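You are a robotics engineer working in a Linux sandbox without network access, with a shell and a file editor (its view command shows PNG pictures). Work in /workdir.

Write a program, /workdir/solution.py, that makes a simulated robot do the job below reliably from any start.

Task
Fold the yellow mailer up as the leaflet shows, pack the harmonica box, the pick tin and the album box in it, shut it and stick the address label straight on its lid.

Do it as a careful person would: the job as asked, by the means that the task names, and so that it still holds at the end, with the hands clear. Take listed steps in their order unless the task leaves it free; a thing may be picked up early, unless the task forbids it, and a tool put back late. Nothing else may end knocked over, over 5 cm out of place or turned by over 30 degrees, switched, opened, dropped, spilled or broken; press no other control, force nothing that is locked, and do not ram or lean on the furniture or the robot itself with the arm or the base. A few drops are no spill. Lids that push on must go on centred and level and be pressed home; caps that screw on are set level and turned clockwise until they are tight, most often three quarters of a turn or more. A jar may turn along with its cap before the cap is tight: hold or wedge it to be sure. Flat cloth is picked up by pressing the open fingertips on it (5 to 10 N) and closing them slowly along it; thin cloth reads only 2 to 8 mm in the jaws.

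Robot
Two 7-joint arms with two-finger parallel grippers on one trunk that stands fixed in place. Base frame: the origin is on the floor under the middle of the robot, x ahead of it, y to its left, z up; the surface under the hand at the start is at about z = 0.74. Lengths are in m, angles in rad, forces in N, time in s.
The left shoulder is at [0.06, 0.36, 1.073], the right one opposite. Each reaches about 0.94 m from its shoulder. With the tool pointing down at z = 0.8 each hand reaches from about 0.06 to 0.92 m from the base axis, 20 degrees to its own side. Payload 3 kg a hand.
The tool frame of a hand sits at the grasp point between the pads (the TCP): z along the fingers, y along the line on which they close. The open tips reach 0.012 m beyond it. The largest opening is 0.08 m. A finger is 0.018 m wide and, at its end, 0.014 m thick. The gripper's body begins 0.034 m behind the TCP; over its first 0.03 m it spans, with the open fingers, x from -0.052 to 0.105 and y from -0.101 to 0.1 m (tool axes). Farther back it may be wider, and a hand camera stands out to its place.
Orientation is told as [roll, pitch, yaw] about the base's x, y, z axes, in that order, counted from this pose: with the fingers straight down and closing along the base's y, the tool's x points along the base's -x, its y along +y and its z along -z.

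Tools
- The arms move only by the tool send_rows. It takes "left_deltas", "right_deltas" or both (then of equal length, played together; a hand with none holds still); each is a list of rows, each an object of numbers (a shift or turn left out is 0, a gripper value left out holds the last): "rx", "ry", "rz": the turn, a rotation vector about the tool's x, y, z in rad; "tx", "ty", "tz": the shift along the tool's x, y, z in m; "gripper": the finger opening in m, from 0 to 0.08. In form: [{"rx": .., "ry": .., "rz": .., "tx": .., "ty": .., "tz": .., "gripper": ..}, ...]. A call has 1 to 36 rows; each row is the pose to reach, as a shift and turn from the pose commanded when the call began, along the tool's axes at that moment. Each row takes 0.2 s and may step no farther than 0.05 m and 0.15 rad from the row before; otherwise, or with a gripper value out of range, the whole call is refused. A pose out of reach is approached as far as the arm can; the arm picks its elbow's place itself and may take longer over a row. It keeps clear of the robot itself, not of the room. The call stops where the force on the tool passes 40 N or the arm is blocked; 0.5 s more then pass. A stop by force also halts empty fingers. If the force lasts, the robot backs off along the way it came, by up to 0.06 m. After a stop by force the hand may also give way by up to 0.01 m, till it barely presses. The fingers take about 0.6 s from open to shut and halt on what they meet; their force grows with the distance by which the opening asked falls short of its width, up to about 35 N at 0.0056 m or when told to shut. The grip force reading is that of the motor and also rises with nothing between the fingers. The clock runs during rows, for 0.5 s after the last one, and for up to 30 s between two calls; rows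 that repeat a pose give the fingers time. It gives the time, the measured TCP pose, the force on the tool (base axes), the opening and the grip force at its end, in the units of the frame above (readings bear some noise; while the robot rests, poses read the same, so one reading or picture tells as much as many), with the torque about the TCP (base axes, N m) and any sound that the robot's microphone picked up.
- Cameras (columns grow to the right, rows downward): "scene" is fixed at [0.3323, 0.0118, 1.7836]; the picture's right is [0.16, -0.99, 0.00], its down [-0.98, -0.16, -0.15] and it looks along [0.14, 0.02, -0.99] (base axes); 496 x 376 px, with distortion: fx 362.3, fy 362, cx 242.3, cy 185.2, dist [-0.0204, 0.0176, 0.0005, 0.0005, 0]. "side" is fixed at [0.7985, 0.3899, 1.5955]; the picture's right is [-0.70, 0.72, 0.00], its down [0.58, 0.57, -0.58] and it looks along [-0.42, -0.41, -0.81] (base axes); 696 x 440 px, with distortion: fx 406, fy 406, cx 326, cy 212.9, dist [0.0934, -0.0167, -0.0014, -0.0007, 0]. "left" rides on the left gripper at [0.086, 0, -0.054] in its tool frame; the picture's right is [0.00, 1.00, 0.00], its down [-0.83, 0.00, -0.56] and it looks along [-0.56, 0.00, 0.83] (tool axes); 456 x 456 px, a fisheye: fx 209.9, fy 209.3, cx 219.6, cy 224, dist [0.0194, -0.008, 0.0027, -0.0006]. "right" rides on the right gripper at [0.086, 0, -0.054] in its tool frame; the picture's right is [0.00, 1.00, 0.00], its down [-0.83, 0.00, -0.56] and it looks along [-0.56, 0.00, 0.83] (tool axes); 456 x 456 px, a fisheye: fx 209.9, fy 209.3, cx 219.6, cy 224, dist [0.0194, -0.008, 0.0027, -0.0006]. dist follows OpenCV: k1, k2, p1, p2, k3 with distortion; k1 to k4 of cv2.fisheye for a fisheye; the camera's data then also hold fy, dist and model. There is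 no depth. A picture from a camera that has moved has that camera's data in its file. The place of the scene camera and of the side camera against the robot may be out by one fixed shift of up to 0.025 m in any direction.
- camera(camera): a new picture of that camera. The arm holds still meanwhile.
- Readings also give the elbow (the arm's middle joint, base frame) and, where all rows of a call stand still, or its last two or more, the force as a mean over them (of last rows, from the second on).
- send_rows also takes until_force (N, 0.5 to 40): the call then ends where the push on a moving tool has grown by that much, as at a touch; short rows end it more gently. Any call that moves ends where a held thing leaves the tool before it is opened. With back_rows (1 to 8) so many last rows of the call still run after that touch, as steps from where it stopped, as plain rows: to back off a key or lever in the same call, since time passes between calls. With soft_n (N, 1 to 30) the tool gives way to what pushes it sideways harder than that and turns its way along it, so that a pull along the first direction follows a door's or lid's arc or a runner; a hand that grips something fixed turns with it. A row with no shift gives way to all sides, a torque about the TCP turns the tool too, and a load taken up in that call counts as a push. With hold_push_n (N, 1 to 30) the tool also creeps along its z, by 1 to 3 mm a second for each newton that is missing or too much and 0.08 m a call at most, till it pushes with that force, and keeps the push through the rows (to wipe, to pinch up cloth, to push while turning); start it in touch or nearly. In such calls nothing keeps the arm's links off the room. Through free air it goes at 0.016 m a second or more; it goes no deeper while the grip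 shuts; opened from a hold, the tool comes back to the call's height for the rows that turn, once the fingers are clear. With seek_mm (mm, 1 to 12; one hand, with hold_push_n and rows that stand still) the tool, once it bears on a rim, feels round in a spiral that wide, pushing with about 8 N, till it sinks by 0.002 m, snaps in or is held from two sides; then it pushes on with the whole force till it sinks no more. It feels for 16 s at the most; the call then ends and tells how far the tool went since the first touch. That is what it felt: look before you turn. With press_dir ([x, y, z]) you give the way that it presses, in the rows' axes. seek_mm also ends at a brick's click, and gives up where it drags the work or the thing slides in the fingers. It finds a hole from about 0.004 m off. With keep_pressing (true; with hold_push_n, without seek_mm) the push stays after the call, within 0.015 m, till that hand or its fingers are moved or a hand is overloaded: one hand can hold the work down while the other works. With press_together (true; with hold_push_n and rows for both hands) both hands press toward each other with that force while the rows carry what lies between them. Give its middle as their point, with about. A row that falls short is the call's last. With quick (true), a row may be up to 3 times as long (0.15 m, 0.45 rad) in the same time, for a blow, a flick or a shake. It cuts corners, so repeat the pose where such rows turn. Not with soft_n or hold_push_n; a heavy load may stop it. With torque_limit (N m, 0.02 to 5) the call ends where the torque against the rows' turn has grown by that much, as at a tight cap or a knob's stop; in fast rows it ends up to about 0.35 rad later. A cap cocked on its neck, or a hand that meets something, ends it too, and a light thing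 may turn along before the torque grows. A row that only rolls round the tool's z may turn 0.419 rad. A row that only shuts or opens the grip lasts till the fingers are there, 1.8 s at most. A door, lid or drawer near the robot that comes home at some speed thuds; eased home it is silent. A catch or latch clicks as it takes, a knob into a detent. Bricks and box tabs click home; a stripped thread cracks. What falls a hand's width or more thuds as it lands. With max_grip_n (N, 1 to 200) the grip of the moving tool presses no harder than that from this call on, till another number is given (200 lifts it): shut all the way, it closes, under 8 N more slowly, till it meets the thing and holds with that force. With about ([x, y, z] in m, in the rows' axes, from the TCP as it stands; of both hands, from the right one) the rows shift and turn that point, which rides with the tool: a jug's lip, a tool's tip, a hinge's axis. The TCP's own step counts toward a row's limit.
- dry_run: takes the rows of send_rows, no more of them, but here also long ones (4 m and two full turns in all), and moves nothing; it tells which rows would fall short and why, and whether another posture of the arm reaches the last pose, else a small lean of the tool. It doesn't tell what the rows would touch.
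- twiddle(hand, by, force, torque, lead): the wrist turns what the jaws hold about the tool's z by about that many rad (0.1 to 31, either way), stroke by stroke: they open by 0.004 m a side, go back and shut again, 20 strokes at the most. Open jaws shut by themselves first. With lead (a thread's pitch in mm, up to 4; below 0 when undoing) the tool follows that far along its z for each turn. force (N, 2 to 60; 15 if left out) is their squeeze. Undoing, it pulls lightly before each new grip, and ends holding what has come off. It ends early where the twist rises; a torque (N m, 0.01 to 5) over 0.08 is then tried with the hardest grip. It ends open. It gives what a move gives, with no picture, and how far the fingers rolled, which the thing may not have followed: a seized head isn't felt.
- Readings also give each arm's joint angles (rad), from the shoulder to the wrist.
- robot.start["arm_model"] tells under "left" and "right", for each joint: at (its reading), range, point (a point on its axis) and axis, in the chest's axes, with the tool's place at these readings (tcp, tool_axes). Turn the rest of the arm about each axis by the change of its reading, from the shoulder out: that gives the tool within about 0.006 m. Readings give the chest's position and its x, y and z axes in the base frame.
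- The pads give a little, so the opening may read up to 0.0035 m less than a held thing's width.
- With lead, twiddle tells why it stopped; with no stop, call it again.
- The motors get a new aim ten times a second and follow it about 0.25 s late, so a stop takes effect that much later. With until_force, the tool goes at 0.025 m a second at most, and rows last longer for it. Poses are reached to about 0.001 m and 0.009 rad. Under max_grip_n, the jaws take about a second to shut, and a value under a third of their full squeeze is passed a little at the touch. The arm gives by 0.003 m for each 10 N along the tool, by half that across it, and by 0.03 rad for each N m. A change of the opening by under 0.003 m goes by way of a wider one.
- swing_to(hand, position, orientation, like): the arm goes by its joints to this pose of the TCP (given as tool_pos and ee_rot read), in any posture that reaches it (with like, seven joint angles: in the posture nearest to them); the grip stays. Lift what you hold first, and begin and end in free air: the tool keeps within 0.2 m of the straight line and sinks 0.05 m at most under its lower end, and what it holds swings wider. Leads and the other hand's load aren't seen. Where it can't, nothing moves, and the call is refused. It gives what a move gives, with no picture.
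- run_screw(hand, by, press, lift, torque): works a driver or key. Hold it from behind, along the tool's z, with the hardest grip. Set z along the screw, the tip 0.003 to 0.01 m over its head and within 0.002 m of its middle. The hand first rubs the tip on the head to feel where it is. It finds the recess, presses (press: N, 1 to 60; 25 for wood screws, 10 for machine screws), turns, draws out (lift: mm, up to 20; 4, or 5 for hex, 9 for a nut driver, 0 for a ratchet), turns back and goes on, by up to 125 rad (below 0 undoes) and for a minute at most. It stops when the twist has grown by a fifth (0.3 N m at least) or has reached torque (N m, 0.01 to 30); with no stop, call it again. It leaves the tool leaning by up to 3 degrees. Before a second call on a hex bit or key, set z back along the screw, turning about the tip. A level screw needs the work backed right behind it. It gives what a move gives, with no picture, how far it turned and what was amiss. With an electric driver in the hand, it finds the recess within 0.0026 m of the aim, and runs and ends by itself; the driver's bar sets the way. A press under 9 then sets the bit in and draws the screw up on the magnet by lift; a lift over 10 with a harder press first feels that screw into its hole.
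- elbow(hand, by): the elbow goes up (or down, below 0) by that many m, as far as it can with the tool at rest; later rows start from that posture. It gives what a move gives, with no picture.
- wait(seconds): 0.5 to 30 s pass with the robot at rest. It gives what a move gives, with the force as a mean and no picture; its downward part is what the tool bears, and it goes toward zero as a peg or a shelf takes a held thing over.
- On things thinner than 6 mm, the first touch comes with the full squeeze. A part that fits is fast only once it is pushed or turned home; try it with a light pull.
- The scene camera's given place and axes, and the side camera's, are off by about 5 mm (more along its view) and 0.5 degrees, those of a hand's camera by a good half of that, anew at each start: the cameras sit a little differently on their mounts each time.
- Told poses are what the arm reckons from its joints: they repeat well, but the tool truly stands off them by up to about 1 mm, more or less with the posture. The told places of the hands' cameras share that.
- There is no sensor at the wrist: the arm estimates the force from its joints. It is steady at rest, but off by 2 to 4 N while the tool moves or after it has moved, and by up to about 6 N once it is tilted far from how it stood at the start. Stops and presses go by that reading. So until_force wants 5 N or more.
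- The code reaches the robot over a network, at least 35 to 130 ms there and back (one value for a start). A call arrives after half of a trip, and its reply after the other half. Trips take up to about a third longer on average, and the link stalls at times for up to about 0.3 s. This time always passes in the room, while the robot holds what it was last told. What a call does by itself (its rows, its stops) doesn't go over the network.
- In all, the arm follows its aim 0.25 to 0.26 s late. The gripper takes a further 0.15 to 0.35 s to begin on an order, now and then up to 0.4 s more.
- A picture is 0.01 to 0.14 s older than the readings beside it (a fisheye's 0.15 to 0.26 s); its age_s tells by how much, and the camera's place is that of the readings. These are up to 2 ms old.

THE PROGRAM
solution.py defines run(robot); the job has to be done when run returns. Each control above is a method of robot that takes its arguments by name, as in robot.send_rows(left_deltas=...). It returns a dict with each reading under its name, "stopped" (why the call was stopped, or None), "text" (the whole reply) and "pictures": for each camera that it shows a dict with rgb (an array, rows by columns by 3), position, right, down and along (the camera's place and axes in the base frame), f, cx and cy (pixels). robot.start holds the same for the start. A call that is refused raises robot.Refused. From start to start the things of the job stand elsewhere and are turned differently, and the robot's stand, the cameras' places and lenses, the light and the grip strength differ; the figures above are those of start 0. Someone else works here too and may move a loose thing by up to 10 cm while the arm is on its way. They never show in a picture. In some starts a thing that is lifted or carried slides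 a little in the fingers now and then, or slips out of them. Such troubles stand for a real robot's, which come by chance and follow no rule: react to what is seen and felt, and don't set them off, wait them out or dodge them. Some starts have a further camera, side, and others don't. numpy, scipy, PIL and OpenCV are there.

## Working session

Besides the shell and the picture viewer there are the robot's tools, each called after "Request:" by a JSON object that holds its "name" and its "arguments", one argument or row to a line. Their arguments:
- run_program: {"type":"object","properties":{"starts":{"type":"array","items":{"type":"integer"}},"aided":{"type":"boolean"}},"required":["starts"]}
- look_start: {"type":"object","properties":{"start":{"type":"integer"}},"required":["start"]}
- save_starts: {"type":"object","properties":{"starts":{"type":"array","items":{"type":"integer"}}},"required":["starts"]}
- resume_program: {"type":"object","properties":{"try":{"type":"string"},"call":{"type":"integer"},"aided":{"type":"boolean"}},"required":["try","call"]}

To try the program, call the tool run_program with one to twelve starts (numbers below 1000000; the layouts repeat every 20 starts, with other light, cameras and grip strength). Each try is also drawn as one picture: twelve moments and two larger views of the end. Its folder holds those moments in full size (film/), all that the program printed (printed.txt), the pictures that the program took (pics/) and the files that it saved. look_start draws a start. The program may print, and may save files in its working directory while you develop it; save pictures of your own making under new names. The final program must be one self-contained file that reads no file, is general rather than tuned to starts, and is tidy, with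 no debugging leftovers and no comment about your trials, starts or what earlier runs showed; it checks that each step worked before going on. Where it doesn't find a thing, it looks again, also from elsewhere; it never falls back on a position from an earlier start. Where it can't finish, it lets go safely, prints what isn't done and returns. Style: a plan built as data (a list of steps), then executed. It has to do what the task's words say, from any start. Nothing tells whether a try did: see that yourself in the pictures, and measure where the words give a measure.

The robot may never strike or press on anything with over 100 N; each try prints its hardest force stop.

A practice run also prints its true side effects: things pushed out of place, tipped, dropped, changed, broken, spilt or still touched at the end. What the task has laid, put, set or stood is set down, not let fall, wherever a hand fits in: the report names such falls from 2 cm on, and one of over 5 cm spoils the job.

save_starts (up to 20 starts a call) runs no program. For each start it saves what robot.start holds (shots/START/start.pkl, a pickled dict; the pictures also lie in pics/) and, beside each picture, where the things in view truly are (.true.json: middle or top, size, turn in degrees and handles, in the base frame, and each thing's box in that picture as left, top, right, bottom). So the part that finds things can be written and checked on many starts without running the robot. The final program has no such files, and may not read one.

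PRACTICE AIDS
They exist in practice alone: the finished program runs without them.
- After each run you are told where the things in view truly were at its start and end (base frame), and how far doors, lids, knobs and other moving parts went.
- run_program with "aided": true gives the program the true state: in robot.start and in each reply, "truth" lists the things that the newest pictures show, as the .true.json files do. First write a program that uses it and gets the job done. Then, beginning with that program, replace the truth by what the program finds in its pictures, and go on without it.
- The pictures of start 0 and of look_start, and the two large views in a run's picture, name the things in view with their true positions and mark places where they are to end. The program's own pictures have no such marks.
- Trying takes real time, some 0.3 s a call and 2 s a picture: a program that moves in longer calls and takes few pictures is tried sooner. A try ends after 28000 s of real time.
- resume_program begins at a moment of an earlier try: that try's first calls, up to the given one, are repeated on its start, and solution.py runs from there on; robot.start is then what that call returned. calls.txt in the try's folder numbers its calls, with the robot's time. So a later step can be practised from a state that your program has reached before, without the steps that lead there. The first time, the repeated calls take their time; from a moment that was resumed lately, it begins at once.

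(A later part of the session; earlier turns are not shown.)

Request:
{"name": "run_program", "arguments": {
  "starts": [800,804,806,808,809,810,811,812,813,815,818,819],
  "aided": true
}}

```text
start 800: the program ran to its end; ended at 1288 s after 534 calls; force stops 0; side effects: none; picture: runs/051_start800/film.png
truly, at the start (base frame, m): yellow mailer middle [0.486, 0.079, 0.742], turned 138.0 degrees; harmonica box middle [0.305, -0.247, 0.75], turned 3.0 degrees; yellow mailer inside top [0.483, 0.076, 0.743], turned 138.0 degrees; pick tin middle [0.629, -0.18, 0.748], turned 91.0 degrees; album box middle [0.439, -0.325, 0.748], turned 93.0 degrees; address label middle [0.527, 0.345, 0.815], turned -90.0 degrees; yellow mailer front wall middle [0.548, 0.147, 0.742], turned to -0.0 degrees (shut 90.0, open 0.0); label feeder middle [0.566, 0.345, 0.777], turned -90.0 degrees; yellow mailer right front ear middle [0.465, 0.22, 0.742], turned to -0.0 degrees (shut 90.0, open 0.0); yellow mailer left front ear middle [0.628, 0.072, 0.742], turned to -0.0 degrees (shut 90.0, open 0.0); yellow mailer right outer wall middle [0.394, 0.162, 0.742], turned to 0.0 degrees (shut 90.0, open 0.0); yellow mailer left outer wall middle [0.578, -0.004, 0.742], turned to 0.0 degrees (shut 90.0, open 0.0); yellow mailer right wall top middle [0.365, 0.189, 0.742], turned to -0.0 degrees (shut 90.0, open 0.0); yellow mailer back wall middle [0.424, 0.011, 0.742], turned to -0.0 degrees (shut 90.0, open 0.0); yellow mailer left wall top middle [0.607, -0.03, 0.742], turned to -0.0 degrees (shut 90.0, open 0.0); yellow mailer right inner wall middle [0.337, 0.214, 0.742], turned to -0.0 degrees (shut 90.0, open 0.0)
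truly, at the end (base frame, m): yellow mailer middle [0.471, -0.038, 0.741], turned -180.0 degrees; harmonica box middle [0.47, -0.043, 0.769], turned -1.0 degrees; yellow mailer inside top [0.471, -0.042, 0.743], turned -180.0 degrees; pick tin middle [0.445, -0.037, 0.751], turned 90.0 degrees; album box middle [0.496, -0.04, 0.751], turned -90.0 degrees; address label middle [0.45, -0.037, 0.812], turned 180.0 degrees; yellow mailer right wall top middle [0.385, -0.039, 0.813], turned to 89.3 degrees (shut 90.0, open 0.0); yellow mailer lid middle [0.471, -0.041, 0.81], turned to 93.6 degrees (shut 90.0, open 0.0); yellow mailer front wall middle [0.47, 0.018, 0.777], turned to 90.4 degrees (shut 90.0, open 0.0); yellow mailer tuck flap middle [0.47, 0.015, 0.776], turned to 85.8 degrees (shut 90.0, open 0.0); yellow mailer right front ear middle [0.385, -0.008, 0.775], turned to 89.5 degrees (shut 90.0, open 0.0); yellow mailer left wall top middle [0.556, -0.037, 0.813], turned to 87.4 degrees (shut 90.0, open 0.0); yellow mailer right lid wing middle [0.397, -0.043, 0.784], turned to 97.0 degrees (shut 90.0, open 0.0); yellow mailer right inner wall middle [0.389, -0.038, 0.778], turned to 90.1 degrees (shut 90.0, open 0.0); yellow mailer right outer wall middle [0.382, -0.039, 0.777], turned to 89.6 degrees (shut 90.0, open 0.0); yellow mailer back wall middle [0.471, -0.095, 0.777], turned to 88.8 degrees (shut 90.0, open 0.0)
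truly, parts that move: yellow mailer front wall turns from 90 (shut) to 0 (open) degrees: -0 at the start, -0 to 156.3 on the way, 90.4 at the end; yellow mailer right front ear turns from 90 (shut) to 0 (open) degrees: -0 at the start, -57.2 to 157.8 on the way, 89.5 at the end; yellow mailer left front ear turns from 90 (shut) to 0 (open) degrees: -0 at the start, -57.2 to 160.2 on the way, 89.5 at the end; yellow mailer right outer wall turns from 90 (shut) to 0 (open) degrees: 0 at the start, -1.4 to 90.4 on the way, 89.6 at the end; yellow mailer left outer wall turns from 90 (shut) to 0 (open) degrees: 0 at the start, 0 to 90.4 on the way, 89.6 at the end; yellow mailer right wall top turns from 90 (shut) to 0 (open) degrees: -0 at the start, -0.9 to 90.2 on the way, 89.3 at the end; yellow mailer back wall turns from 90 (shut) to 0 (open) degrees: -0 at the start, -0 to 140.5 on the way, 88.8 at the end; yellow mailer left wall top turns from 90 (shut) to 0 (open) degrees: -0 at the start, -0 to 88.9 on the way, 87.4 at the end
The mailer is folded, packed, shut and labelled.

start 804: the program ran to its end; ended at 1232 s after 539 calls; force stops 0; side effects: none; picture: runs/051_start804/film.png
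truly, at the start (base frame, m): yellow mailer middle [0.411, -0.016, 0.742], turned -78.0 degrees; harmonica box middle [0.45, -0.306, 0.75], turned -100.0 degrees; yellow mailer inside top [0.415, -0.015, 0.743], turned -78.0 degrees; pick tin middle [0.27, -0.259, 0.748], turned -56.0 degrees; album box middle [0.363, -0.315, 0.748], turned 69.0 degrees; address label middle [0.587, 0.274, 0.815], turned -105.0 degrees; yellow mailer left back ear middle [0.477, 0.111, 0.742], turned to -0.0 degrees (shut 90.0, open 0.0); yellow mailer left lid wing middle [0.568, 0.124, 0.742], turned to -0.0 degrees (shut 90.0, open 0.0); yellow mailer back wall middle [0.502, 0.004, 0.742], turned to -0.0 degrees (shut 90.0, open 0.0); yellow mailer lid middle [0.59, 0.023, 0.742], turned to -0.0 degrees (shut 90.0, open 0.0); yellow mailer left outer wall middle [0.385, 0.106, 0.742], turned to 0.0 degrees (shut 90.0, open 0.0); yellow mailer left wall top middle [0.377, 0.144, 0.742], turned to -0.0 degrees (shut 90.0, open 0.0); yellow mailer left inner wall middle [0.369, 0.181, 0.742], turned to -0.0 degrees (shut 90.0, open 0.0); label feeder middle [0.624, 0.263, 0.777], turned -105.0 degrees; yellow mailer tuck flap middle [0.675, 0.041, 0.741], turned to 0.0 degrees (shut 90.0, open 0.0); yellow mailer right back ear middle [0.523, -0.104, 0.742], turned to -0.0 degrees (shut 90.0, open 0.0)
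truly, at the end (base frame, m): yellow mailer middle [0.459, -0.085, 0.741], turned 179.0 degrees; yellow mailer inside top [0.459, -0.089, 0.743], turned 179.0 degrees; pick tin middle [0.434, -0.085, 0.751], turned 89.0 degrees; album box middle [0.483, -0.087, 0.751], turned -92.0 degrees; address label middle [0.436, -0.082, 0.812], turned 179.0 degrees; yellow mailer right wall top middle [0.374, -0.084, 0.813], turned to 90.1 degrees (shut 90.0, open 0.0); yellow mailer lid middle [0.459, -0.089, 0.81], turned to 94.1 degrees (shut 90.0, open 0.0); yellow mailer front wall middle [0.46, -0.029, 0.777], turned to 90.3 degrees (shut 90.0, open 0.0); yellow mailer tuck flap middle [0.46, -0.033, 0.776], turned to 85.3 degrees (shut 90.0, open 0.0); yellow mailer right front ear middle [0.374, -0.053, 0.775], turned to 89.5 degrees (shut 90.0, open 0.0); yellow mailer right lid wing middle [0.385, -0.089, 0.784], turned to 97.5 degrees (shut 90.0, open 0.0); yellow mailer left wall top middle [0.544, -0.087, 0.813], turned to 87.1 degrees (shut 90.0, open 0.0); yellow mailer right inner wall middle [0.377, -0.084, 0.778], turned to 89.4 degrees (shut 90.0, open 0.0); yellow mailer right outer wall middle [0.37, -0.084, 0.777], turned to 89.6 degrees (shut 90.0, open 0.0); yellow mailer back wall middle [0.458, -0.143, 0.777], turned to 88.3 degrees (shut 90.0, open 0.0); yellow mailer right back ear middle [0.373, -0.116, 0.776], turned to 89.5 degrees (shut 90.0, open 0.0)
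truly, parts that move: yellow mailer left back ear turns from 90 (shut) to 0 (open) degrees: -0 at the start, -8.7 to 144.7 on the way, 89.5 at the end; yellow mailer left lid wing turns from 90 (shut) to 0 (open) degrees: -0 at the start, -0 to 166.7 on the way, 97.1 at the end; yellow mailer back wall turns from 90 (shut) to 0 (open) degrees: -0 at the start, -0 to 140.4 on the way, 88.3 at the end; yellow mailer lid turns from 90 (shut) to 0 (open) degrees: -0 at the start, -87.6 to 94.5 on the way, 94.1 at the end; yellow mailer left outer wall turns from 90 (shut) to 0 (open) degrees: 0 at the start, 0 to 90.4 on the way, 89.6 at the end; yellow mailer left wall top turns from 90 (shut) to 0 (open) degrees: -0 at the start, -0 to 88.6 on the way, 87.1 at the end; yellow mailer left inner wall turns from 90 (shut) to 0 (open) degrees: -0 at the start, -0.1 to 122 on the way, 92.2 at the end; yellow mailer tuck flap turns from 90 (shut) to 0 (open) degrees: 0 at the start, -1 to 111.6 on the way, 85.3 at the end
The mailer is folded, packed, shut and labelled.

start 806: the program ran to its end; ended at 1377 s after 594 calls; force stops 1, the hardest at 40 N; side effects: none; picture: runs/051_start806/film.png
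truly, at the start (base frame, m): yellow mailer middle [0.372, 0.004, 0.742], turned -77.0 degrees; harmonica box middle [0.613, -0.15, 0.75], turned 16.0 degrees; yellow mailer inside top [0.376, 0.004, 0.743], turned -77.0 degrees; pick tin middle [0.328, -0.285, 0.748], turned -117.0 degrees; album box middle [0.627, -0.249, 0.748], turned -71.0 degrees; address label middle [0.598, 0.3, 0.815], turned -66.0 degrees; yellow mailer right inner wall middle [0.418, -0.192, 0.742], turned to -0.0 degrees (shut 90.0, open 0.0); yellow mailer right wall top middle [0.409, -0.155, 0.742], turned to -0.0 degrees (shut 90.0, open 0.0); label feeder middle [0.634, 0.316, 0.777], turned -66.0 degrees; yellow mailer right outer wall middle [0.4, -0.117, 0.742], turned to 0.0 degrees (shut 90.0, open 0.0); yellow mailer right back ear middle [0.485, -0.083, 0.742], turned to -0.0 degrees (shut 90.0, open 0.0); yellow mailer right front ear middle [0.309, -0.124, 0.742], turned to -0.0 degrees (shut 90.0, open 0.0); yellow mailer tuck flap middle [0.634, 0.065, 0.741], turned to 0.0 degrees (shut 90.0, open 0.0); yellow mailer left lid wing middle [0.526, 0.146, 0.742], turned to -0.0 degrees (shut 90.0, open 0.0); yellow mailer right lid wing middle [0.573, -0.056, 0.742], turned to -0.0 degrees (shut 90.0, open 0.0); yellow mailer lid middle [0.549, 0.045, 0.742], turned to -0.0 degrees (shut 90.0, open 0.0)
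truly, at the end (base frame, m): yellow mailer middle [0.468, -0.053, 0.741], turned -180.0 degrees; harmonica box middle [0.469, -0.057, 0.769], turned 0.0 degrees; yellow mailer inside top [0.468, -0.057, 0.743], turned -180.0 degrees; album box middle [0.494, -0.051, 0.751], turned -90.0 degrees; address label middle [0.447, -0.049, 0.812], turned -180.0 degrees; yellow mailer right wall top middle [0.383, -0.054, 0.813], turned to 89.4 degrees (shut 90.0, open 0.0); yellow mailer lid middle [0.468, -0.055, 0.81], turned to 93.1 degrees (shut 90.0, open 0.0); yellow mailer front wall middle [0.468, 0.003, 0.777], turned to 90.2 degrees (shut 90.0, open 0.0); yellow mailer tuck flap middle [0.468, 0.0, 0.776], turned to 86.4 degrees (shut 90.0, open 0.0); yellow mailer right front ear middle [0.383, -0.022, 0.776], turned to 89.5 degrees (shut 90.0, open 0.0); yellow mailer right lid wing middle [0.394, -0.057, 0.784], turned to 96.6 degrees (shut 90.0, open 0.0); yellow mailer left wall top middle [0.554, -0.052, 0.813], turned to 86.9 degrees (shut 90.0, open 0.0); yellow mailer right inner wall middle [0.387, -0.054, 0.778], turned to 90.0 degrees (shut 90.0, open 0.0); yellow mailer right outer wall middle [0.38, -0.054, 0.777], turned to 89.6 degrees (shut 90.0, open 0.0); yellow mailer back wall middle [0.469, -0.11, 0.777], turned to 89.3 degrees (shut 90.0, open 0.0); yellow mailer left front ear middle [0.553, -0.021, 0.776], turned to 89.5 degrees (shut 90.0, open 0.0)
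truly, parts that move: yellow mailer right inner wall turns from 90 (shut) to 0 (open) degrees: -0 at the start, -0 to 113.8 on the way, 90 at the end; yellow mailer right wall top turns from 90 (shut) to 0 (open) degrees: -0 at the start, -0.8 to 90.8 on the way, 89.4 at the end; yellow mailer right outer wall turns from 90 (shut) to 0 (open) degrees: 0 at the start, -1.2 to 90.4 on the way, 89.6 at the end; yellow mailer right back ear turns from 90 (shut) to 0 (open) degrees: -0 at the start, -8 to 144.9 on the way, 89.5 at the end; yellow mailer right front ear turns from 90 (shut) to 0 (open) degrees: -0 at the start, -55.6 to 158.4 on the way, 89.5 at the end; yellow mailer tuck flap turns from 90 (shut) to 0 (open) degrees: 0 at the start, -1.6 to 113.1 on the way, 86.4 at the end; yellow mailer left lid wing turns from 90 (shut) to 0 (open) degrees: -0 at the start, -0 to 165.2 on the way, 96.2 at the end; yellow mailer right lid wing turns from 90 (shut) to 0 (open) degrees: -0 at the start, -0 to 165.8 on the way, 96.6 at the end
The mailer is folded, packed, shut and labelled.

start 808: the program ran to its end; ended at 1286 s after 553 calls; force stops 0; side effects: none; picture: runs/051_start808/film.png
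truly, at the start (base frame, m): yellow mailer middle [0.405, 0.011, 0.741], turned -77.0 degrees; harmonica box middle [0.383, -0.247, 0.75], turned 91.0 degrees; yellow mailer inside top [0.409, 0.012, 0.743], turned -77.0 degrees; pick tin middle [0.497, -0.278, 0.748], turned -19.0 degrees; album box middle [0.676, -0.143, 0.748], turned 86.0 degrees; address label middle [0.644, 0.38, 0.815], turned -63.0 degrees; yellow mailer right inner wall middle [0.451, -0.185, 0.741], turned to 0.0 degrees (shut 90.0, open 0.0); yellow mailer right wall top middle [0.442, -0.147, 0.741], turned to 0.0 degrees (shut 90.0, open 0.0); yellow mailer left lid wing middle [0.559, 0.153, 0.741], turned to 0.0 degrees (shut 90.0, open 0.0); yellow mailer tuck flap middle [0.668, 0.072, 0.741], turned to -0.0 degrees (shut 90.0, open 0.0); yellow mailer lid middle [0.583, 0.052, 0.741], turned to -0.0 degrees (shut 90.0, open 0.0); yellow mailer right outer wall middle [0.434, -0.11, 0.741], turned to -0.0 degrees (shut 90.0, open 0.0); yellow mailer left back ear middle [0.469, 0.139, 0.741], turned to 0.0 degrees (shut 90.0, open 0.0); yellow mailer right back ear middle [0.519, -0.076, 0.741], turned to 0.0 degrees (shut 90.0, open 0.0); yellow mailer back wall middle [0.495, 0.032, 0.741], turned to -0.0 degrees (shut 90.0, open 0.0); yellow mailer right front ear middle [0.342, -0.117, 0.741], turned to -0.0 degrees (shut 90.0, open 0.0)
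truly, at the end (base frame, m): yellow mailer middle [0.471, -0.035, 0.741], turned -180.0 degrees; harmonica box middle [0.471, -0.039, 0.769], turned 0.0 degrees; yellow mailer inside top [0.471, -0.039, 0.743], turned -180.0 degrees; pick tin middle [0.446, -0.037, 0.751], turned -90.0 degrees; album box middle [0.496, -0.034, 0.751], turned 90.0 degrees; address label middle [0.448, -0.032, 0.812], turned -179.0 degrees; yellow mailer right wall top middle [0.385, -0.035, 0.813], turned to 88.6 degrees (shut 90.0, open 0.0); yellow mailer lid middle [0.471, -0.037, 0.81], turned to 93.0 degrees (shut 90.0, open 0.0); yellow mailer front wall middle [0.47, 0.022, 0.777], turned to 90.4 degrees (shut 90.0, open 0.0); yellow mailer tuck flap middle [0.47, 0.018, 0.776], turned to 86.5 degrees (shut 90.0, open 0.0); yellow mailer right front ear middle [0.385, -0.004, 0.775], turned to 89.5 degrees (shut 90.0, open 0.0); yellow mailer right lid wing middle [0.396, -0.039, 0.784], turned to 95.5 degrees (shut 90.0, open 0.0); yellow mailer left wall top middle [0.556, -0.034, 0.813], turned to 87.6 degrees (shut 90.0, open 0.0); yellow mailer right inner wall middle [0.389, -0.035, 0.778], turned to 90.8 degrees (shut 90.0, open 0.0); yellow mailer right outer wall middle [0.382, -0.035, 0.777], turned to 89.6 degrees (shut 90.0, open 0.0); yellow mailer back wall middle [0.471, -0.092, 0.777], turned to 89.4 degrees (shut 90.0, open 0.0)
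truly, parts that move: yellow mailer right inner wall turns from 90 (shut) to 0 (open) degrees: 0 at the start, 0 to 110.5 on the way, 90.8 at the end; yellow mailer right wall top turns from 90 (shut) to 0 (open) degrees: 0 at the start, -0.7 to 90.5 on the way, 88.6 at the end; yellow mailer left lid wing turns from 90 (shut) to 0 (open) degrees: 0 at the start, 0 to 164.6 on the way, 95.7 at the end; yellow mailer tuck flap turns from 90 (shut) to 0 (open) degrees: -0 at the start, -1.7 to 112.4 on the way, 86.5 at the end; yellow mailer lid turns from 90 (shut) to 0 (open) degrees: -0 at the start, -87.8 to 93.8 on the way, 93 at the end; yellow mailer right outer wall turns from 90 (shut) to 0 (open) degrees: -0 at the start, -0.9 to 90.4 on the way, 89.6 at the end; yellow mailer left back ear turns from 90 (shut) to 0 (open) degrees: 0 at the start, -7.6 to 145.2 on the way, 89.5 at the end; yellow mailer right back ear turns from 90 (shut) to 0 (open) degrees: 0 at the start, -7.6 to 145.9 on the way, 89.5 at the end
The mailer is folded, packed, shut and labelled.

start 809: the program ran to its end; ended at 1237 s after 511 calls; force stops 0; side effects: none; picture: runs/051_start809/film.png
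truly, at the start (base frame, m): yellow mailer middle [0.471, 0.091, 0.742], turned -97.0 degrees; harmonica box middle [0.318, -0.183, 0.75], turned 88.0 degrees; yellow mailer inside top [0.475, 0.09, 0.743], turned -97.0 degrees; pick tin middle [0.459, -0.188, 0.748], turned -125.0 degrees; album box middle [0.38, -0.203, 0.748], turned -91.0 degrees; address label middle [0.638, 0.314, 0.815], turned -70.0 degrees; yellow mailer left back ear middle [0.575, 0.189, 0.742], turned to -0.0 degrees (shut 90.0, open 0.0); yellow mailer left outer wall middle [0.487, 0.214, 0.742], turned to 0.0 degrees (shut 90.0, open 0.0); yellow mailer right lid wing middle [0.639, -0.035, 0.742], turned to -0.0 degrees (shut 90.0, open 0.0); yellow mailer back wall middle [0.563, 0.079, 0.742], turned to -0.0 degrees (shut 90.0, open 0.0); yellow mailer left wall top middle [0.492, 0.252, 0.742], turned to -0.0 degrees (shut 90.0, open 0.0); yellow mailer left lid wing middle [0.665, 0.171, 0.742], turned to -0.0 degrees (shut 90.0, open 0.0); yellow mailer left inner wall middle [0.496, 0.29, 0.742], turned to -0.0 degrees (shut 90.0, open 0.0); yellow mailer right back ear middle [0.548, -0.03, 0.742], turned to -0.0 degrees (shut 90.0, open 0.0); label feeder middle [0.674, 0.327, 0.777], turned -70.0 degrees; yellow mailer right inner wall middle [0.446, -0.109, 0.742], turned to -0.0 degrees (shut 90.0, open 0.0)
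truly, at the end (base frame, m): yellow mailer middle [0.467, -0.035, 0.741], turned 180.0 degrees; harmonica box middle [0.466, -0.038, 0.769], turned -1.0 degrees; yellow mailer inside top [0.467, -0.039, 0.743], turned 180.0 degrees; pick tin middle [0.442, -0.036, 0.751], turned 90.0 degrees; album box middle [0.492, -0.035, 0.751], turned -91.0 degrees; address label middle [0.447, -0.033, 0.812], turned 179.0 degrees; yellow mailer right wall top middle [0.382, -0.034, 0.813], turned to 88.2 degrees (shut 90.0, open 0.0); yellow mailer lid middle [0.467, -0.037, 0.81], turned to 93.0 degrees (shut 90.0, open 0.0); yellow mailer front wall middle [0.467, 0.021, 0.777], turned to 90.2 degrees (shut 90.0, open 0.0); yellow mailer tuck flap middle [0.467, 0.018, 0.776], turned to 86.5 degrees (shut 90.0, open 0.0); yellow mailer right front ear middle [0.382, -0.003, 0.776], turned to 89.5 degrees (shut 90.0, open 0.0); yellow mailer right lid wing middle [0.393, -0.038, 0.784], turned to 98.3 degrees (shut 90.0, open 0.0); yellow mailer left wall top middle [0.552, -0.036, 0.813], turned to 87.5 degrees (shut 90.0, open 0.0); yellow mailer right inner wall middle [0.385, -0.034, 0.778], turned to 91.2 degrees (shut 90.0, open 0.0); yellow mailer right outer wall middle [0.378, -0.034, 0.777], turned to 89.6 degrees (shut 90.0, open 0.0); yellow mailer back wall middle [0.466, -0.092, 0.777], turned to 89.4 degrees (shut 90.0, open 0.0)
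truly, parts that move: yellow mailer left back ear turns from 90 (shut) to 0 (open) degrees: -0 at the start, -7.4 to 144.4 on the way, 89.5 at the end; yellow mailer left outer wall turns from 90 (shut) to 0 (open) degrees: 0 at the start, 0 to 90.4 on the way, 89.6 at the end; yellow mailer right lid wing turns from 90 (shut) to 0 (open) degrees: -0 at the start, -0 to 168.4 on the way, 98.3 at the end; yellow mailer back wall turns from 90 (shut) to 0 (open) degrees: -0 at the start, -0 to 139.8 on the way, 89.4 at the end; yellow mailer left wall top turns from 90 (shut) to 0 (open) degrees: -0 at the start, -0 to 89.1 on the way, 87.5 at the end; yellow mailer left lid wing turns from 90 (shut) to 0 (open) degrees: -0 at the start, -0 to 164.8 on the way, 96 at the end; yellow mailer left inner wall turns from 90 (shut) to 0 (open) degrees: -0 at the start, -0.1 to 122 on the way, 91.7 at the end; yellow mailer right back ear turns from 90 (shut) to 0 (open) degrees: -0 at the start, -7.4 to 145.3 on the way, 89.5 at the end
The mailer is folded, packed, shut and labelled.

start 810: the program ran to its end; ended at 1263 s after 532 calls; force stops 0; side effects: none; picture: runs/051_start810/film.png
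truly, at the start (base frame, m): yellow mailer middle [0.495, -0.134, 0.742], turned 50.0 degrees; harmonica box middle [0.56, -0.349, 0.75], turned 170.0 degrees; yellow mailer inside top [0.492, -0.131, 0.743], turned 50.0 degrees; pick tin middle [0.741, -0.255, 0.748], turned 37.0 degrees; album box middle [0.708, -0.463, 0.748], turned -13.0 degrees; address label middle [0.674, 0.129, 0.815], turned -82.0 degrees; yellow mailer right back ear middle [0.496, 0.009, 0.742], turned to -0.0 degrees (shut 90.0, open 0.0); yellow mailer right lid wing middle [0.422, 0.062, 0.742], turned to -0.0 degrees (shut 90.0, open 0.0); yellow mailer right outer wall middle [0.575, -0.038, 0.742], turned to -0.0 degrees (shut 90.0, open 0.0); yellow mailer left inner wall middle [0.367, -0.288, 0.742], turned to -0.0 degrees (shut 90.0, open 0.0); yellow mailer right wall top middle [0.6, -0.009, 0.742], turned to -0.0 degrees (shut 90.0, open 0.0); yellow mailer left front ear middle [0.495, -0.276, 0.742], turned to 0.0 degrees (shut 90.0, open 0.0); yellow mailer back wall middle [0.425, -0.075, 0.742], turned to -0.0 degrees (shut 90.0, open 0.0); yellow mailer lid middle [0.355, -0.017, 0.742], turned to -0.0 degrees (shut 90.0, open 0.0); yellow mailer right inner wall middle [0.624, 0.021, 0.742], turned to -0.0 degrees (shut 90.0, open 0.0); yellow mailer left wall top middle [0.391, -0.259, 0.742], turned to -0.0 degrees (shut 90.0, open 0.0)
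truly, at the end (base frame, m): yellow mailer middle [0.449, -0.057, 0.741], turned -179.0 degrees; harmonica box middle [0.448, -0.06, 0.769], turned -180.0 degrees; yellow mailer inside top [0.449, -0.061, 0.743], turned -179.0 degrees; pick tin middle [0.423, -0.057, 0.751], turned -88.0 degrees; album box middle [0.474, -0.057, 0.751], turned -89.0 degrees; address label middle [0.426, -0.055, 0.812], turned -179.0 degrees; yellow mailer right wall top middle [0.364, -0.058, 0.813], turned to 88.6 degrees (shut 90.0, open 0.0); yellow mailer lid middle [0.449, -0.058, 0.81], turned to 92.4 degrees (shut 90.0, open 0.0); yellow mailer front wall middle [0.448, 0.0, 0.777], turned to 90.4 degrees (shut 90.0, open 0.0); yellow mailer tuck flap middle [0.448, -0.003, 0.776], turned to 87.2 degrees (shut 90.0, open 0.0); yellow mailer right front ear middle [0.363, -0.027, 0.775], turned to 89.5 degrees (shut 90.0, open 0.0); yellow mailer left wall top middle [0.534, -0.055, 0.813], turned to 87.0 degrees (shut 90.0, open 0.0); yellow mailer right lid wing middle [0.375, -0.061, 0.784], turned to 96.9 degrees (shut 90.0, open 0.0); yellow mailer right inner wall middle [0.367, -0.058, 0.778], turned to 90.8 degrees (shut 90.0, open 0.0); yellow mailer right outer wall middle [0.36, -0.058, 0.777], turned to 89.6 degrees (shut 90.0, open 0.0); yellow mailer back wall middle [0.45, -0.113, 0.777], turned to 90.0 degrees (shut 90.0, open 0.0)
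truly, parts that move: yellow mailer right back ear turns from 90 (shut) to 0 (open) degrees: -0 at the start, -7.7 to 145 on the way, 89.5 at the end; yellow mailer right lid wing turns from 90 (shut) to 0 (open) degrees: -0 at the start, -0 to 166 on the way, 96.9 at the end; yellow mailer right outer wall turns from 90 (shut) to 0 (open) degrees: -0 at the start, -0.6 to 90.4 on the way, 89.6 at the end; yellow mailer left inner wall turns from 90 (shut) to 0 (open) degrees: -0 at the start, -0 to 121.5 on the way, 92.3 at the end; yellow mailer right wall top turns from 90 (shut) to 0 (open) degrees: -0 at the start, -0.6 to 90.4 on the way, 88.6 at the end; yellow mailer left front ear turns from 90 (shut) to 0 (open) degrees: 0 at the start, -46.8 to 158.7 on the way, 89.5 at the end; yellow mailer back wall turns from 90 (shut) to 0 (open) degrees: -0 at the start, -0 to 139.9 on the way, 90 at the end; yellow mailer lid turns from 90 (shut) to 0 (open) degrees: -0 at the start, -89 to 93.4 on the way, 92.4 at the end
The mailer is folded, packed, shut and labelled.

start 811: the program ran to its end; ended at 1232 s after 528 calls; force stops 0; side effects: none; picture: runs/051_start811/film.png
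truly, at the start (base frame, m): yellow mailer middle [0.405, -0.075, 0.742], turned -74.0 degrees; harmonica box middle [0.439, -0.34, 0.752], turned -53.0 degrees; yellow mailer inside top [0.409, -0.074, 0.743], turned -74.0 degrees; pick tin middle [0.581, -0.326, 0.748], turned -7.0 degrees; album box middle [0.683, -0.221, 0.748], turned -171.0 degrees; address label middle [0.661, 0.319, 0.815], turned -103.0 degrees; yellow mailer right inner wall middle [0.461, -0.268, 0.741], turned to -0.0 degrees (shut 90.0, open 0.0); yellow mailer right wall top middle [0.45, -0.231, 0.742], turned to -0.0 degrees (shut 90.0, open 0.0); yellow mailer right outer wall middle [0.439, -0.194, 0.742], turned to 0.0 degrees (shut 90.0, open 0.0); yellow mailer right back ear middle [0.522, -0.156, 0.742], turned to -0.0 degrees (shut 90.0, open 0.0); label feeder middle [0.699, 0.31, 0.777], turned -103.0 degrees; yellow mailer right lid wing middle [0.608, -0.124, 0.742], turned to -0.0 degrees (shut 90.0, open 0.0); yellow mailer right front ear middle [0.348, -0.206, 0.741], turned to -0.0 degrees (shut 90.0, open 0.0); yellow mailer left lid wing middle [0.551, 0.075, 0.742], turned to 0.0 degrees (shut 90.0, open 0.0); yellow mailer tuck flap middle [0.663, 0.0, 0.741], turned to 0.0 degrees (shut 90.0, open 0.0); yellow mailer lid middle [0.58, -0.024, 0.742], turned to 0.0 degrees (shut 90.0, open 0.0)
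truly, at the end (base frame, m): yellow mailer middle [0.469, -0.036, 0.741], turned -180.0 degrees; harmonica box middle [0.469, -0.04, 0.769], turned -180.0 degrees; yellow mailer inside top [0.469, -0.04, 0.743], turned -180.0 degrees; pick tin middle [0.444, -0.037, 0.751], turned -90.0 degrees; album box middle [0.493, -0.038, 0.751], turned 90.0 degrees; address label middle [0.447, -0.035, 0.812], turned -180.0 degrees; yellow mailer right wall top middle [0.384, -0.036, 0.813], turned to 88.9 degrees (shut 90.0, open 0.0); yellow mailer lid middle [0.469, -0.038, 0.81], turned to 92.9 degrees (shut 90.0, open 0.0); yellow mailer front wall middle [0.469, 0.02, 0.777], turned to 90.5 degrees (shut 90.0, open 0.0); yellow mailer tuck flap middle [0.469, 0.017, 0.776], turned to 86.6 degrees (shut 90.0, open 0.0); yellow mailer right front ear middle [0.384, -0.005, 0.775], turned to 89.5 degrees (shut 90.0, open 0.0); yellow mailer right lid wing middle [0.395, -0.04, 0.784], turned to 97.4 degrees (shut 90.0, open 0.0); yellow mailer left wall top middle [0.554, -0.036, 0.813], turned to 87.7 degrees (shut 90.0, open 0.0); yellow mailer right inner wall middle [0.388, -0.036, 0.778], turned to 90.5 degrees (shut 90.0, open 0.0); yellow mailer right outer wall middle [0.38, -0.036, 0.777], turned to 89.6 degrees (shut 90.0, open 0.0); yellow mailer back wall middle [0.469, -0.093, 0.777], turned to 89.5 degrees (shut 90.0, open 0.0)
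truly, parts that move: yellow mailer right inner wall turns from 90 (shut) to 0 (open) degrees: -0 at the start, -0 to 104.9 on the way, 90.5 at the end; yellow mailer right wall top turns from 90 (shut) to 0 (open) degrees: -0 at the start, -0.8 to 90.6 on the way, 88.9 at the end; yellow mailer right outer wall turns from 90 (shut) to 0 (open) degrees: 0 at the start, -1.2 to 90.4 on the way, 89.6 at the end; yellow mailer right back ear turns from 90 (shut) to 0 (open) degrees: -0 at the start, -7.7 to 144.3 on the way, 89.5 at the end; yellow mailer right lid wing turns from 90 (shut) to 0 (open) degrees: -0 at the start, -0 to 167.6 on the way, 97.4 at the end; yellow mailer right front ear turns from 90 (shut) to 0 (open) degrees: -0 at the start, -54 to 157 on the way, 89.5 at the end; yellow mailer left lid wing turns from 90 (shut) to 0 (open) degrees: 0 at the start, 0 to 167 on the way, 96.8 at the end; yellow mailer tuck flap turns from 90 (shut) to 0 (open) degrees: 0 at the start, -0.5 to 111.3 on the way, 86.6 at the end
The mailer is folded, packed, shut and labelled.

start 812: the program ran to its end; ended at 1285 s after 547 calls; force stops 1, the hardest at 40 N; side effects: none; picture: runs/051_start812/film.png
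truly, at the start (base frame, m): yellow mailer middle [0.378, 0.045, 0.741], turned -81.0 degrees; harmonica box middle [0.28, -0.198, 0.75], turned 88.0 degrees; yellow mailer inside top [0.382, 0.046, 0.743], turned -81.0 degrees; pick tin middle [0.373, -0.245, 0.748], turned -75.0 degrees; album box middle [0.607, -0.138, 0.748], turned 108.0 degrees; address label middle [0.604, 0.349, 0.815], turned -102.0 degrees; yellow mailer right lid wing middle [0.574, -0.028, 0.741], turned to 0.0 degrees (shut 90.0, open 0.0); yellow mailer left lid wing middle [0.542, 0.176, 0.741], turned to 0.0 degrees (shut 90.0, open 0.0); yellow mailer lid middle [0.558, 0.074, 0.741], turned to -0.0 degrees (shut 90.0, open 0.0); yellow mailer right back ear middle [0.484, -0.049, 0.741], turned to 0.0 degrees (shut 90.0, open 0.0); yellow mailer tuck flap middle [0.644, 0.087, 0.741], turned to -0.0 degrees (shut 90.0, open 0.0); yellow mailer right inner wall middle [0.409, -0.153, 0.741], turned to 0.0 degrees (shut 90.0, open 0.0); yellow mailer left back ear middle [0.45, 0.168, 0.741], turned to 0.0 degrees (shut 90.0, open 0.0); label feeder middle [0.642, 0.341, 0.777], turned -102.0 degrees; yellow mailer back wall middle [0.469, 0.06, 0.741], turned to -0.0 degrees (shut 90.0, open 0.0); yellow mailer right wall top middle [0.403, -0.115, 0.741], turned to 0.0 degrees (shut 90.0, open 0.0)
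truly, at the end (base frame, m): yellow mailer middle [0.467, -0.035, 0.741], turned -179.0 degrees; harmonica box middle [0.469, -0.04, 0.769], turned 0.0 degrees; yellow mailer inside top [0.467, -0.039, 0.743], turned -179.0 degrees; pick tin middle [0.443, -0.038, 0.751], turned 91.0 degrees; album box middle [0.492, -0.035, 0.751], turned 91.0 degrees; address label middle [0.444, -0.032, 0.812], turned -180.0 degrees; yellow mailer right wall top middle [0.382, -0.036, 0.813], turned to 89.4 degrees (shut 90.0, open 0.0); yellow mailer lid middle [0.467, -0.038, 0.81], turned to 92.8 degrees (shut 90.0, open 0.0); yellow mailer front wall middle [0.466, 0.021, 0.777], turned to 90.7 degrees (shut 90.0, open 0.0); yellow mailer tuck flap middle [0.466, 0.018, 0.776], turned to 86.7 degrees (shut 90.0, open 0.0); yellow mailer right front ear middle [0.381, -0.005, 0.775], turned to 89.5 degrees (shut 90.0, open 0.0); yellow mailer left wall top middle [0.552, -0.035, 0.813], turned to 87.2 degrees (shut 90.0, open 0.0); yellow mailer right lid wing middle [0.393, -0.04, 0.784], turned to 97.9 degrees (shut 90.0, open 0.0); yellow mailer right inner wall middle [0.385, -0.036, 0.778], turned to 90.0 degrees (shut 90.0, open 0.0); yellow mailer right outer wall middle [0.378, -0.036, 0.777], turned to 89.6 degrees (shut 90.0, open 0.0); yellow mailer back wall middle [0.467, -0.092, 0.777], turned to 89.6 degrees (shut 90.0, open 0.0)
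truly, parts that move: yellow mailer right lid wing turns from 90 (shut) to 0 (open) degrees: 0 at the start, 0 to 167.8 on the way, 97.9 at the end; yellow mailer left lid wing turns from 90 (shut) to 0 (open) degrees: 0 at the start, 0 to 165.9 on the way, 96.9 at the end; yellow mailer lid turns from 90 (shut) to 0 (open) degrees: -0 at the start, -88.3 to 93.1 on the way, 92.8 at the end; yellow mailer right back ear turns from 90 (shut) to 0 (open) degrees: 0 at the start, -7.8 to 145.4 on the way, 89.5 at the end; yellow mailer tuck flap turns from 90 (shut) to 0 (open) degrees: -0 at the start, -1.2 to 113.3 on the way, 86.7 at the end; yellow mailer right inner wall turns from 90 (shut) to 0 (open) degrees: 0 at the start, 0 to 103.9 on the way, 90 at the end; yellow mailer left back ear turns from 90 (shut) to 0 (open) degrees: 0 at the start, -7.8 to 144.5 on the way, 89.5 at the end; yellow mailer back wall turns from 90 (shut) to 0 (open) degrees: -0 at the start, -0 to 140 on the way, 89.6 at the end
The mailer is folded, packed, shut and labelled.

start 813: the program ran to its end; ended at 1310 s after 560 calls; force stops 1, the hardest at 40 N; side effects: none; picture: runs/051_start813/film.png
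truly, at the start (base frame, m): yellow mailer middle [0.495, -0.075, 0.742], turned 21.0 degrees; harmonica box middle [0.377, -0.292, 0.75], turned 28.0 degrees; yellow mailer inside top [0.494, -0.071, 0.743], turned 21.0 degrees; pick tin middle [0.587, -0.252, 0.748], turned 121.0 degrees; album box middle [0.699, -0.215, 0.748], turned 92.0 degrees; address label middle [0.659, 0.28, 0.815], turned -91.0 degrees; label feeder middle [0.698, 0.28, 0.777], turned -91.0 degrees; yellow mailer right lid wing middle [0.526, 0.132, 0.742], turned to -0.0 degrees (shut 90.0, open 0.0); yellow mailer right back ear middle [0.566, 0.049, 0.742], turned to -0.0 degrees (shut 90.0, open 0.0); yellow mailer right inner wall middle [0.683, -0.003, 0.742], turned to -0.0 degrees (shut 90.0, open 0.0); yellow mailer right wall top middle [0.647, -0.016, 0.742], turned to -0.0 degrees (shut 90.0, open 0.0); yellow mailer lid middle [0.43, 0.095, 0.742], turned to -0.0 degrees (shut 90.0, open 0.0); yellow mailer right outer wall middle [0.611, -0.03, 0.742], turned to 0.0 degrees (shut 90.0, open 0.0); yellow mailer tuck flap middle [0.399, 0.176, 0.741], turned to 0.0 degrees (shut 90.0, open 0.0); yellow mailer back wall middle [0.462, 0.011, 0.742], turned to -0.0 degrees (shut 90.0, open 0.0); yellow mailer front wall middle [0.528, -0.161, 0.742], turned to -0.0 degrees (shut 90.0, open 0.0)
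truly, at the end (base frame, m): yellow mailer middle [0.46, -0.041, 0.741], turned -180.0 degrees; harmonica box middle [0.459, -0.045, 0.769], turned 0.0 degrees; yellow mailer inside top [0.46, -0.045, 0.743], turned -180.0 degrees; pick tin middle [0.435, -0.043, 0.751], turned -90.0 degrees; album box middle [0.485, -0.042, 0.751], turned -89.0 degrees; address label middle [0.438, -0.038, 0.812], turned -180.0 degrees; yellow mailer right wall top middle [0.375, -0.042, 0.813], turned to 89.7 degrees (shut 90.0, open 0.0); yellow mailer lid middle [0.46, -0.043, 0.81], turned to 92.5 degrees (shut 90.0, open 0.0); yellow mailer front wall middle [0.46, 0.015, 0.777], turned to 90.4 degrees (shut 90.0, open 0.0); yellow mailer tuck flap middle [0.46, 0.012, 0.776], turned to 87.1 degrees (shut 90.0, open 0.0); yellow mailer right front ear middle [0.375, -0.011, 0.775], turned to 89.5 degrees (shut 90.0, open 0.0); yellow mailer right lid wing middle [0.386, -0.045, 0.784], turned to 97.1 degrees (shut 90.0, open 0.0); yellow mailer left wall top middle [0.545, -0.04, 0.813], turned to 87.4 degrees (shut 90.0, open 0.0); yellow mailer right inner wall middle [0.379, -0.042, 0.778], turned to 89.7 degrees (shut 90.0, open 0.0); yellow mailer right outer wall middle [0.372, -0.042, 0.777], turned to 89.6 degrees (shut 90.0, open 0.0); yellow mailer back wall middle [0.46, -0.098, 0.777], turned to 89.9 degrees (shut 90.0, open 0.0)
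truly, parts that move: yellow mailer right lid wing turns from 90 (shut) to 0 (open) degrees: -0 at the start, -0 to 166.7 on the way, 97.1 at the end; yellow mailer right back ear turns from 90 (shut) to 0 (open) degrees: -0 at the start, -8.6 to 144.5 on the way, 89.5 at the end; yellow mailer right inner wall turns from 90 (shut) to 0 (open) degrees: -0 at the start, -0.1 to 106.2 on the way, 89.7 at the end; yellow mailer right wall top turns from 90 (shut) to 0 (open) degrees: -0 at the start, -0.7 to 90.5 on the way, 89.7 at the end; yellow mailer lid turns from 90 (shut) to 0 (open) degrees: -0 at the start, -87.3 to 93.4 on the way, 92.5 at the end; yellow mailer right outer wall turns from 90 (shut) to 0 (open) degrees: 0 at the start, -1.5 to 90.4 on the way, 89.6 at the end; yellow mailer tuck flap turns from 90 (shut) to 0 (open) degrees: 0 at the start, -1 to 113 on the way, 87.1 at the end; yellow mailer back wall turns from 90 (shut) to 0 (open) degrees: -0 at the start, -0 to 140.4 on the way, 89.9 at the end
The mailer is folded, packed, shut and labelled.

start 815: the program ran to its end; ended at 1189 s after 527 calls; force stops 0; side effects: none; picture: runs/051_start815/film.png
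truly, at the start (base frame, m): yellow mailer middle [0.398, -0.008, 0.741], turned -107.0 degrees; harmonica box middle [0.515, -0.247, 0.75], turned 14.0 degrees; yellow mailer inside top [0.401, -0.009, 0.743], turned -107.0 degrees; pick tin middle [0.359, -0.203, 0.751], turned 179.0 degrees; album box middle [0.643, -0.247, 0.748], turned -13.0 degrees; address label middle [0.693, 0.288, 0.815], turned -81.0 degrees; yellow mailer left inner wall middle [0.457, 0.184, 0.741], turned to 0.0 degrees (shut 90.0, open 0.0); yellow mailer left wall top middle [0.446, 0.148, 0.741], turned to 0.0 degrees (shut 90.0, open 0.0); yellow mailer left back ear middle [0.517, 0.07, 0.741], turned to 0.0 degrees (shut 90.0, open 0.0); yellow mailer left outer wall middle [0.434, 0.111, 0.741], turned to -0.0 degrees (shut 90.0, open 0.0); yellow mailer right lid wing middle [0.541, -0.161, 0.741], turned to 0.0 degrees (shut 90.0, open 0.0); yellow mailer left lid wing middle [0.602, 0.037, 0.741], turned to 0.0 degrees (shut 90.0, open 0.0); label feeder middle [0.731, 0.294, 0.777], turned -81.0 degrees; yellow mailer right back ear middle [0.451, -0.14, 0.741], turned to 0.0 degrees (shut 90.0, open 0.0); yellow mailer right inner wall middle [0.338, -0.2, 0.741], turned to 0.0 degrees (shut 90.0, open 0.0); yellow mailer left front ear middle [0.344, 0.124, 0.741], turned to -0.0 degrees (shut 90.0, open 0.0)
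truly, at the end (base frame, m): yellow mailer middle [0.472, -0.036, 0.741], turned 180.0 degrees; harmonica box middle [0.472, -0.041, 0.769], turned -1.0 degrees; yellow mailer inside top [0.472, -0.04, 0.743], turned 180.0 degrees; pick tin middle [0.446, -0.035, 0.751], turned -91.0 degrees; album box middle [0.497, -0.036, 0.751], turned 90.0 degrees; address label middle [0.451, -0.035, 0.812], turned 180.0 degrees; yellow mailer right wall top middle [0.387, -0.035, 0.813], turned to 89.0 degrees (shut 90.0, open 0.0); yellow mailer lid middle [0.472, -0.039, 0.81], turned to 93.8 degrees (shut 90.0, open 0.0); yellow mailer front wall middle [0.472, 0.02, 0.777], turned to 90.4 degrees (shut 90.0, open 0.0); yellow mailer tuck flap middle [0.472, 0.016, 0.776], turned to 85.6 degrees (shut 90.0, open 0.0); yellow mailer right front ear middle [0.387, -0.004, 0.775], turned to 89.5 degrees (shut 90.0, open 0.0); yellow mailer right lid wing middle [0.399, -0.04, 0.784], turned to 98.2 degrees (shut 90.0, open 0.0); yellow mailer left wall top middle [0.557, -0.037, 0.813], turned to 87.4 degrees (shut 90.0, open 0.0); yellow mailer right inner wall middle [0.39, -0.036, 0.778], turned to 90.4 degrees (shut 90.0, open 0.0); yellow mailer right outer wall middle [0.383, -0.035, 0.777], turned to 89.6 degrees (shut 90.0, open 0.0); yellow mailer back wall middle [0.471, -0.093, 0.777], turned to 88.6 degrees (shut 90.0, open 0.0)
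truly, parts that move: yellow mailer left inner wall turns from 90 (shut) to 0 (open) degrees: 0 at the start, 0 to 122 on the way, 92 at the end; yellow mailer left wall top turns from 90 (shut) to 0 (open) degrees: 0 at the start, 0 to 89 on the way, 87.4 at the end; yellow mailer left back ear turns from 90 (shut) to 0 (open) degrees: 0 at the start, -7.4 to 144.1 on the way, 89.5 at the end; yellow mailer left outer wall turns from 90 (shut) to 0 (open) degrees: -0 at the start, -0 to 90.4 on the way, 89.6 at the end; yellow mailer right lid wing turns from 90 (shut) to 0 (open) degrees: 0 at the start, 0 to 168.3 on the way, 98.2 at the end; yellow mailer left lid wing turns from 90 (shut) to 0 (open) degrees: 0 at the start, 0 to 166.7 on the way, 97.1 at the end; yellow mailer right back ear turns from 90 (shut) to 0 (open) degrees: 0 at the start, -7.4 to 143.5 on the way, 89.5 at the end; yellow mailer right inner wall turns from 90 (shut) to 0 (open) degrees: 0 at the start, 0 to 109.8 on the way, 90.4 at the end
The mailer is folded, packed, shut and labelled.

start 818: the program ran to its end; ended at 1376 s after 582 calls; force stops 1, the hardest at 40 N; side effects: none; picture: runs/051_start818/film.png
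truly, at the start (base frame, m): yellow mailer middle [0.526, 0.064, 0.742], turned 17.0 degrees; harmonica box middle [0.321, -0.216, 0.75], turned 88.0 degrees; yellow mailer inside top [0.525, 0.068, 0.743], turned 17.0 degrees; pick tin middle [0.579, -0.152, 0.748], turned -101.0 degrees; album box middle [0.706, -0.223, 0.748], turned 113.0 degrees; address label middle [0.577, 0.395, 0.815], turned -90.0 degrees; label feeder middle [0.616, 0.395, 0.777], turned -90.0 degrees; yellow mailer right lid wing middle [0.573, 0.268, 0.742], turned to -0.0 degrees (shut 90.0, open 0.0); yellow mailer right back ear middle [0.606, 0.182, 0.742], turned to -0.0 degrees (shut 90.0, open 0.0); yellow mailer left front ear middle [0.446, -0.054, 0.742], turned to -0.0 degrees (shut 90.0, open 0.0); yellow mailer front wall middle [0.552, -0.024, 0.742], turned to -0.0 degrees (shut 90.0, open 0.0); yellow mailer right wall top middle [0.682, 0.111, 0.742], turned to -0.0 degrees (shut 90.0, open 0.0); yellow mailer right inner wall middle [0.719, 0.121, 0.742], turned to -0.0 degrees (shut 90.0, open 0.0); yellow mailer right outer wall middle [0.645, 0.099, 0.742], turned to 0.0 degrees (shut 90.0, open 0.0); yellow mailer lid middle [0.474, 0.239, 0.742], turned to -0.0 degrees (shut 90.0, open 0.0); yellow mailer back wall middle [0.5, 0.152, 0.742], turned to -0.0 degrees (shut 90.0, open 0.0)
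truly, at the end (base frame, m): yellow mailer middle [0.47, -0.036, 0.741], turned -179.0 degrees; harmonica box middle [0.468, -0.04, 0.769], turned 1.0 degrees; yellow mailer inside top [0.47, -0.04, 0.743], turned -179.0 degrees; pick tin middle [0.443, -0.037, 0.751], turned -89.0 degrees; album box middle [0.495, -0.035, 0.751], turned -89.0 degrees; address label middle [0.448, -0.031, 0.812], turned -179.0 degrees; yellow mailer right wall top middle [0.384, -0.037, 0.813], turned to 88.6 degrees (shut 90.0, open 0.0); yellow mailer lid middle [0.47, -0.038, 0.81], turned to 92.6 degrees (shut 90.0, open 0.0); yellow mailer front wall middle [0.469, 0.02, 0.777], turned to 90.5 degrees (shut 90.0, open 0.0); yellow mailer tuck flap middle [0.469, 0.017, 0.776], turned to 86.9 degrees (shut 90.0, open 0.0); yellow mailer right front ear middle [0.384, -0.006, 0.775], turned to 89.5 degrees (shut 90.0, open 0.0); yellow mailer left wall top middle [0.555, -0.035, 0.813], turned to 87.2 degrees (shut 90.0, open 0.0); yellow mailer right lid wing middle [0.396, -0.04, 0.784], turned to 96.3 degrees (shut 90.0, open 0.0); yellow mailer right inner wall middle [0.388, -0.037, 0.778], turned to 90.8 degrees (shut 90.0, open 0.0); yellow mailer right outer wall middle [0.381, -0.037, 0.777], turned to 89.6 degrees (shut 90.0, open 0.0); yellow mailer back wall middle [0.47, -0.093, 0.777], turned to 89.8 degrees (shut 90.0, open 0.0)
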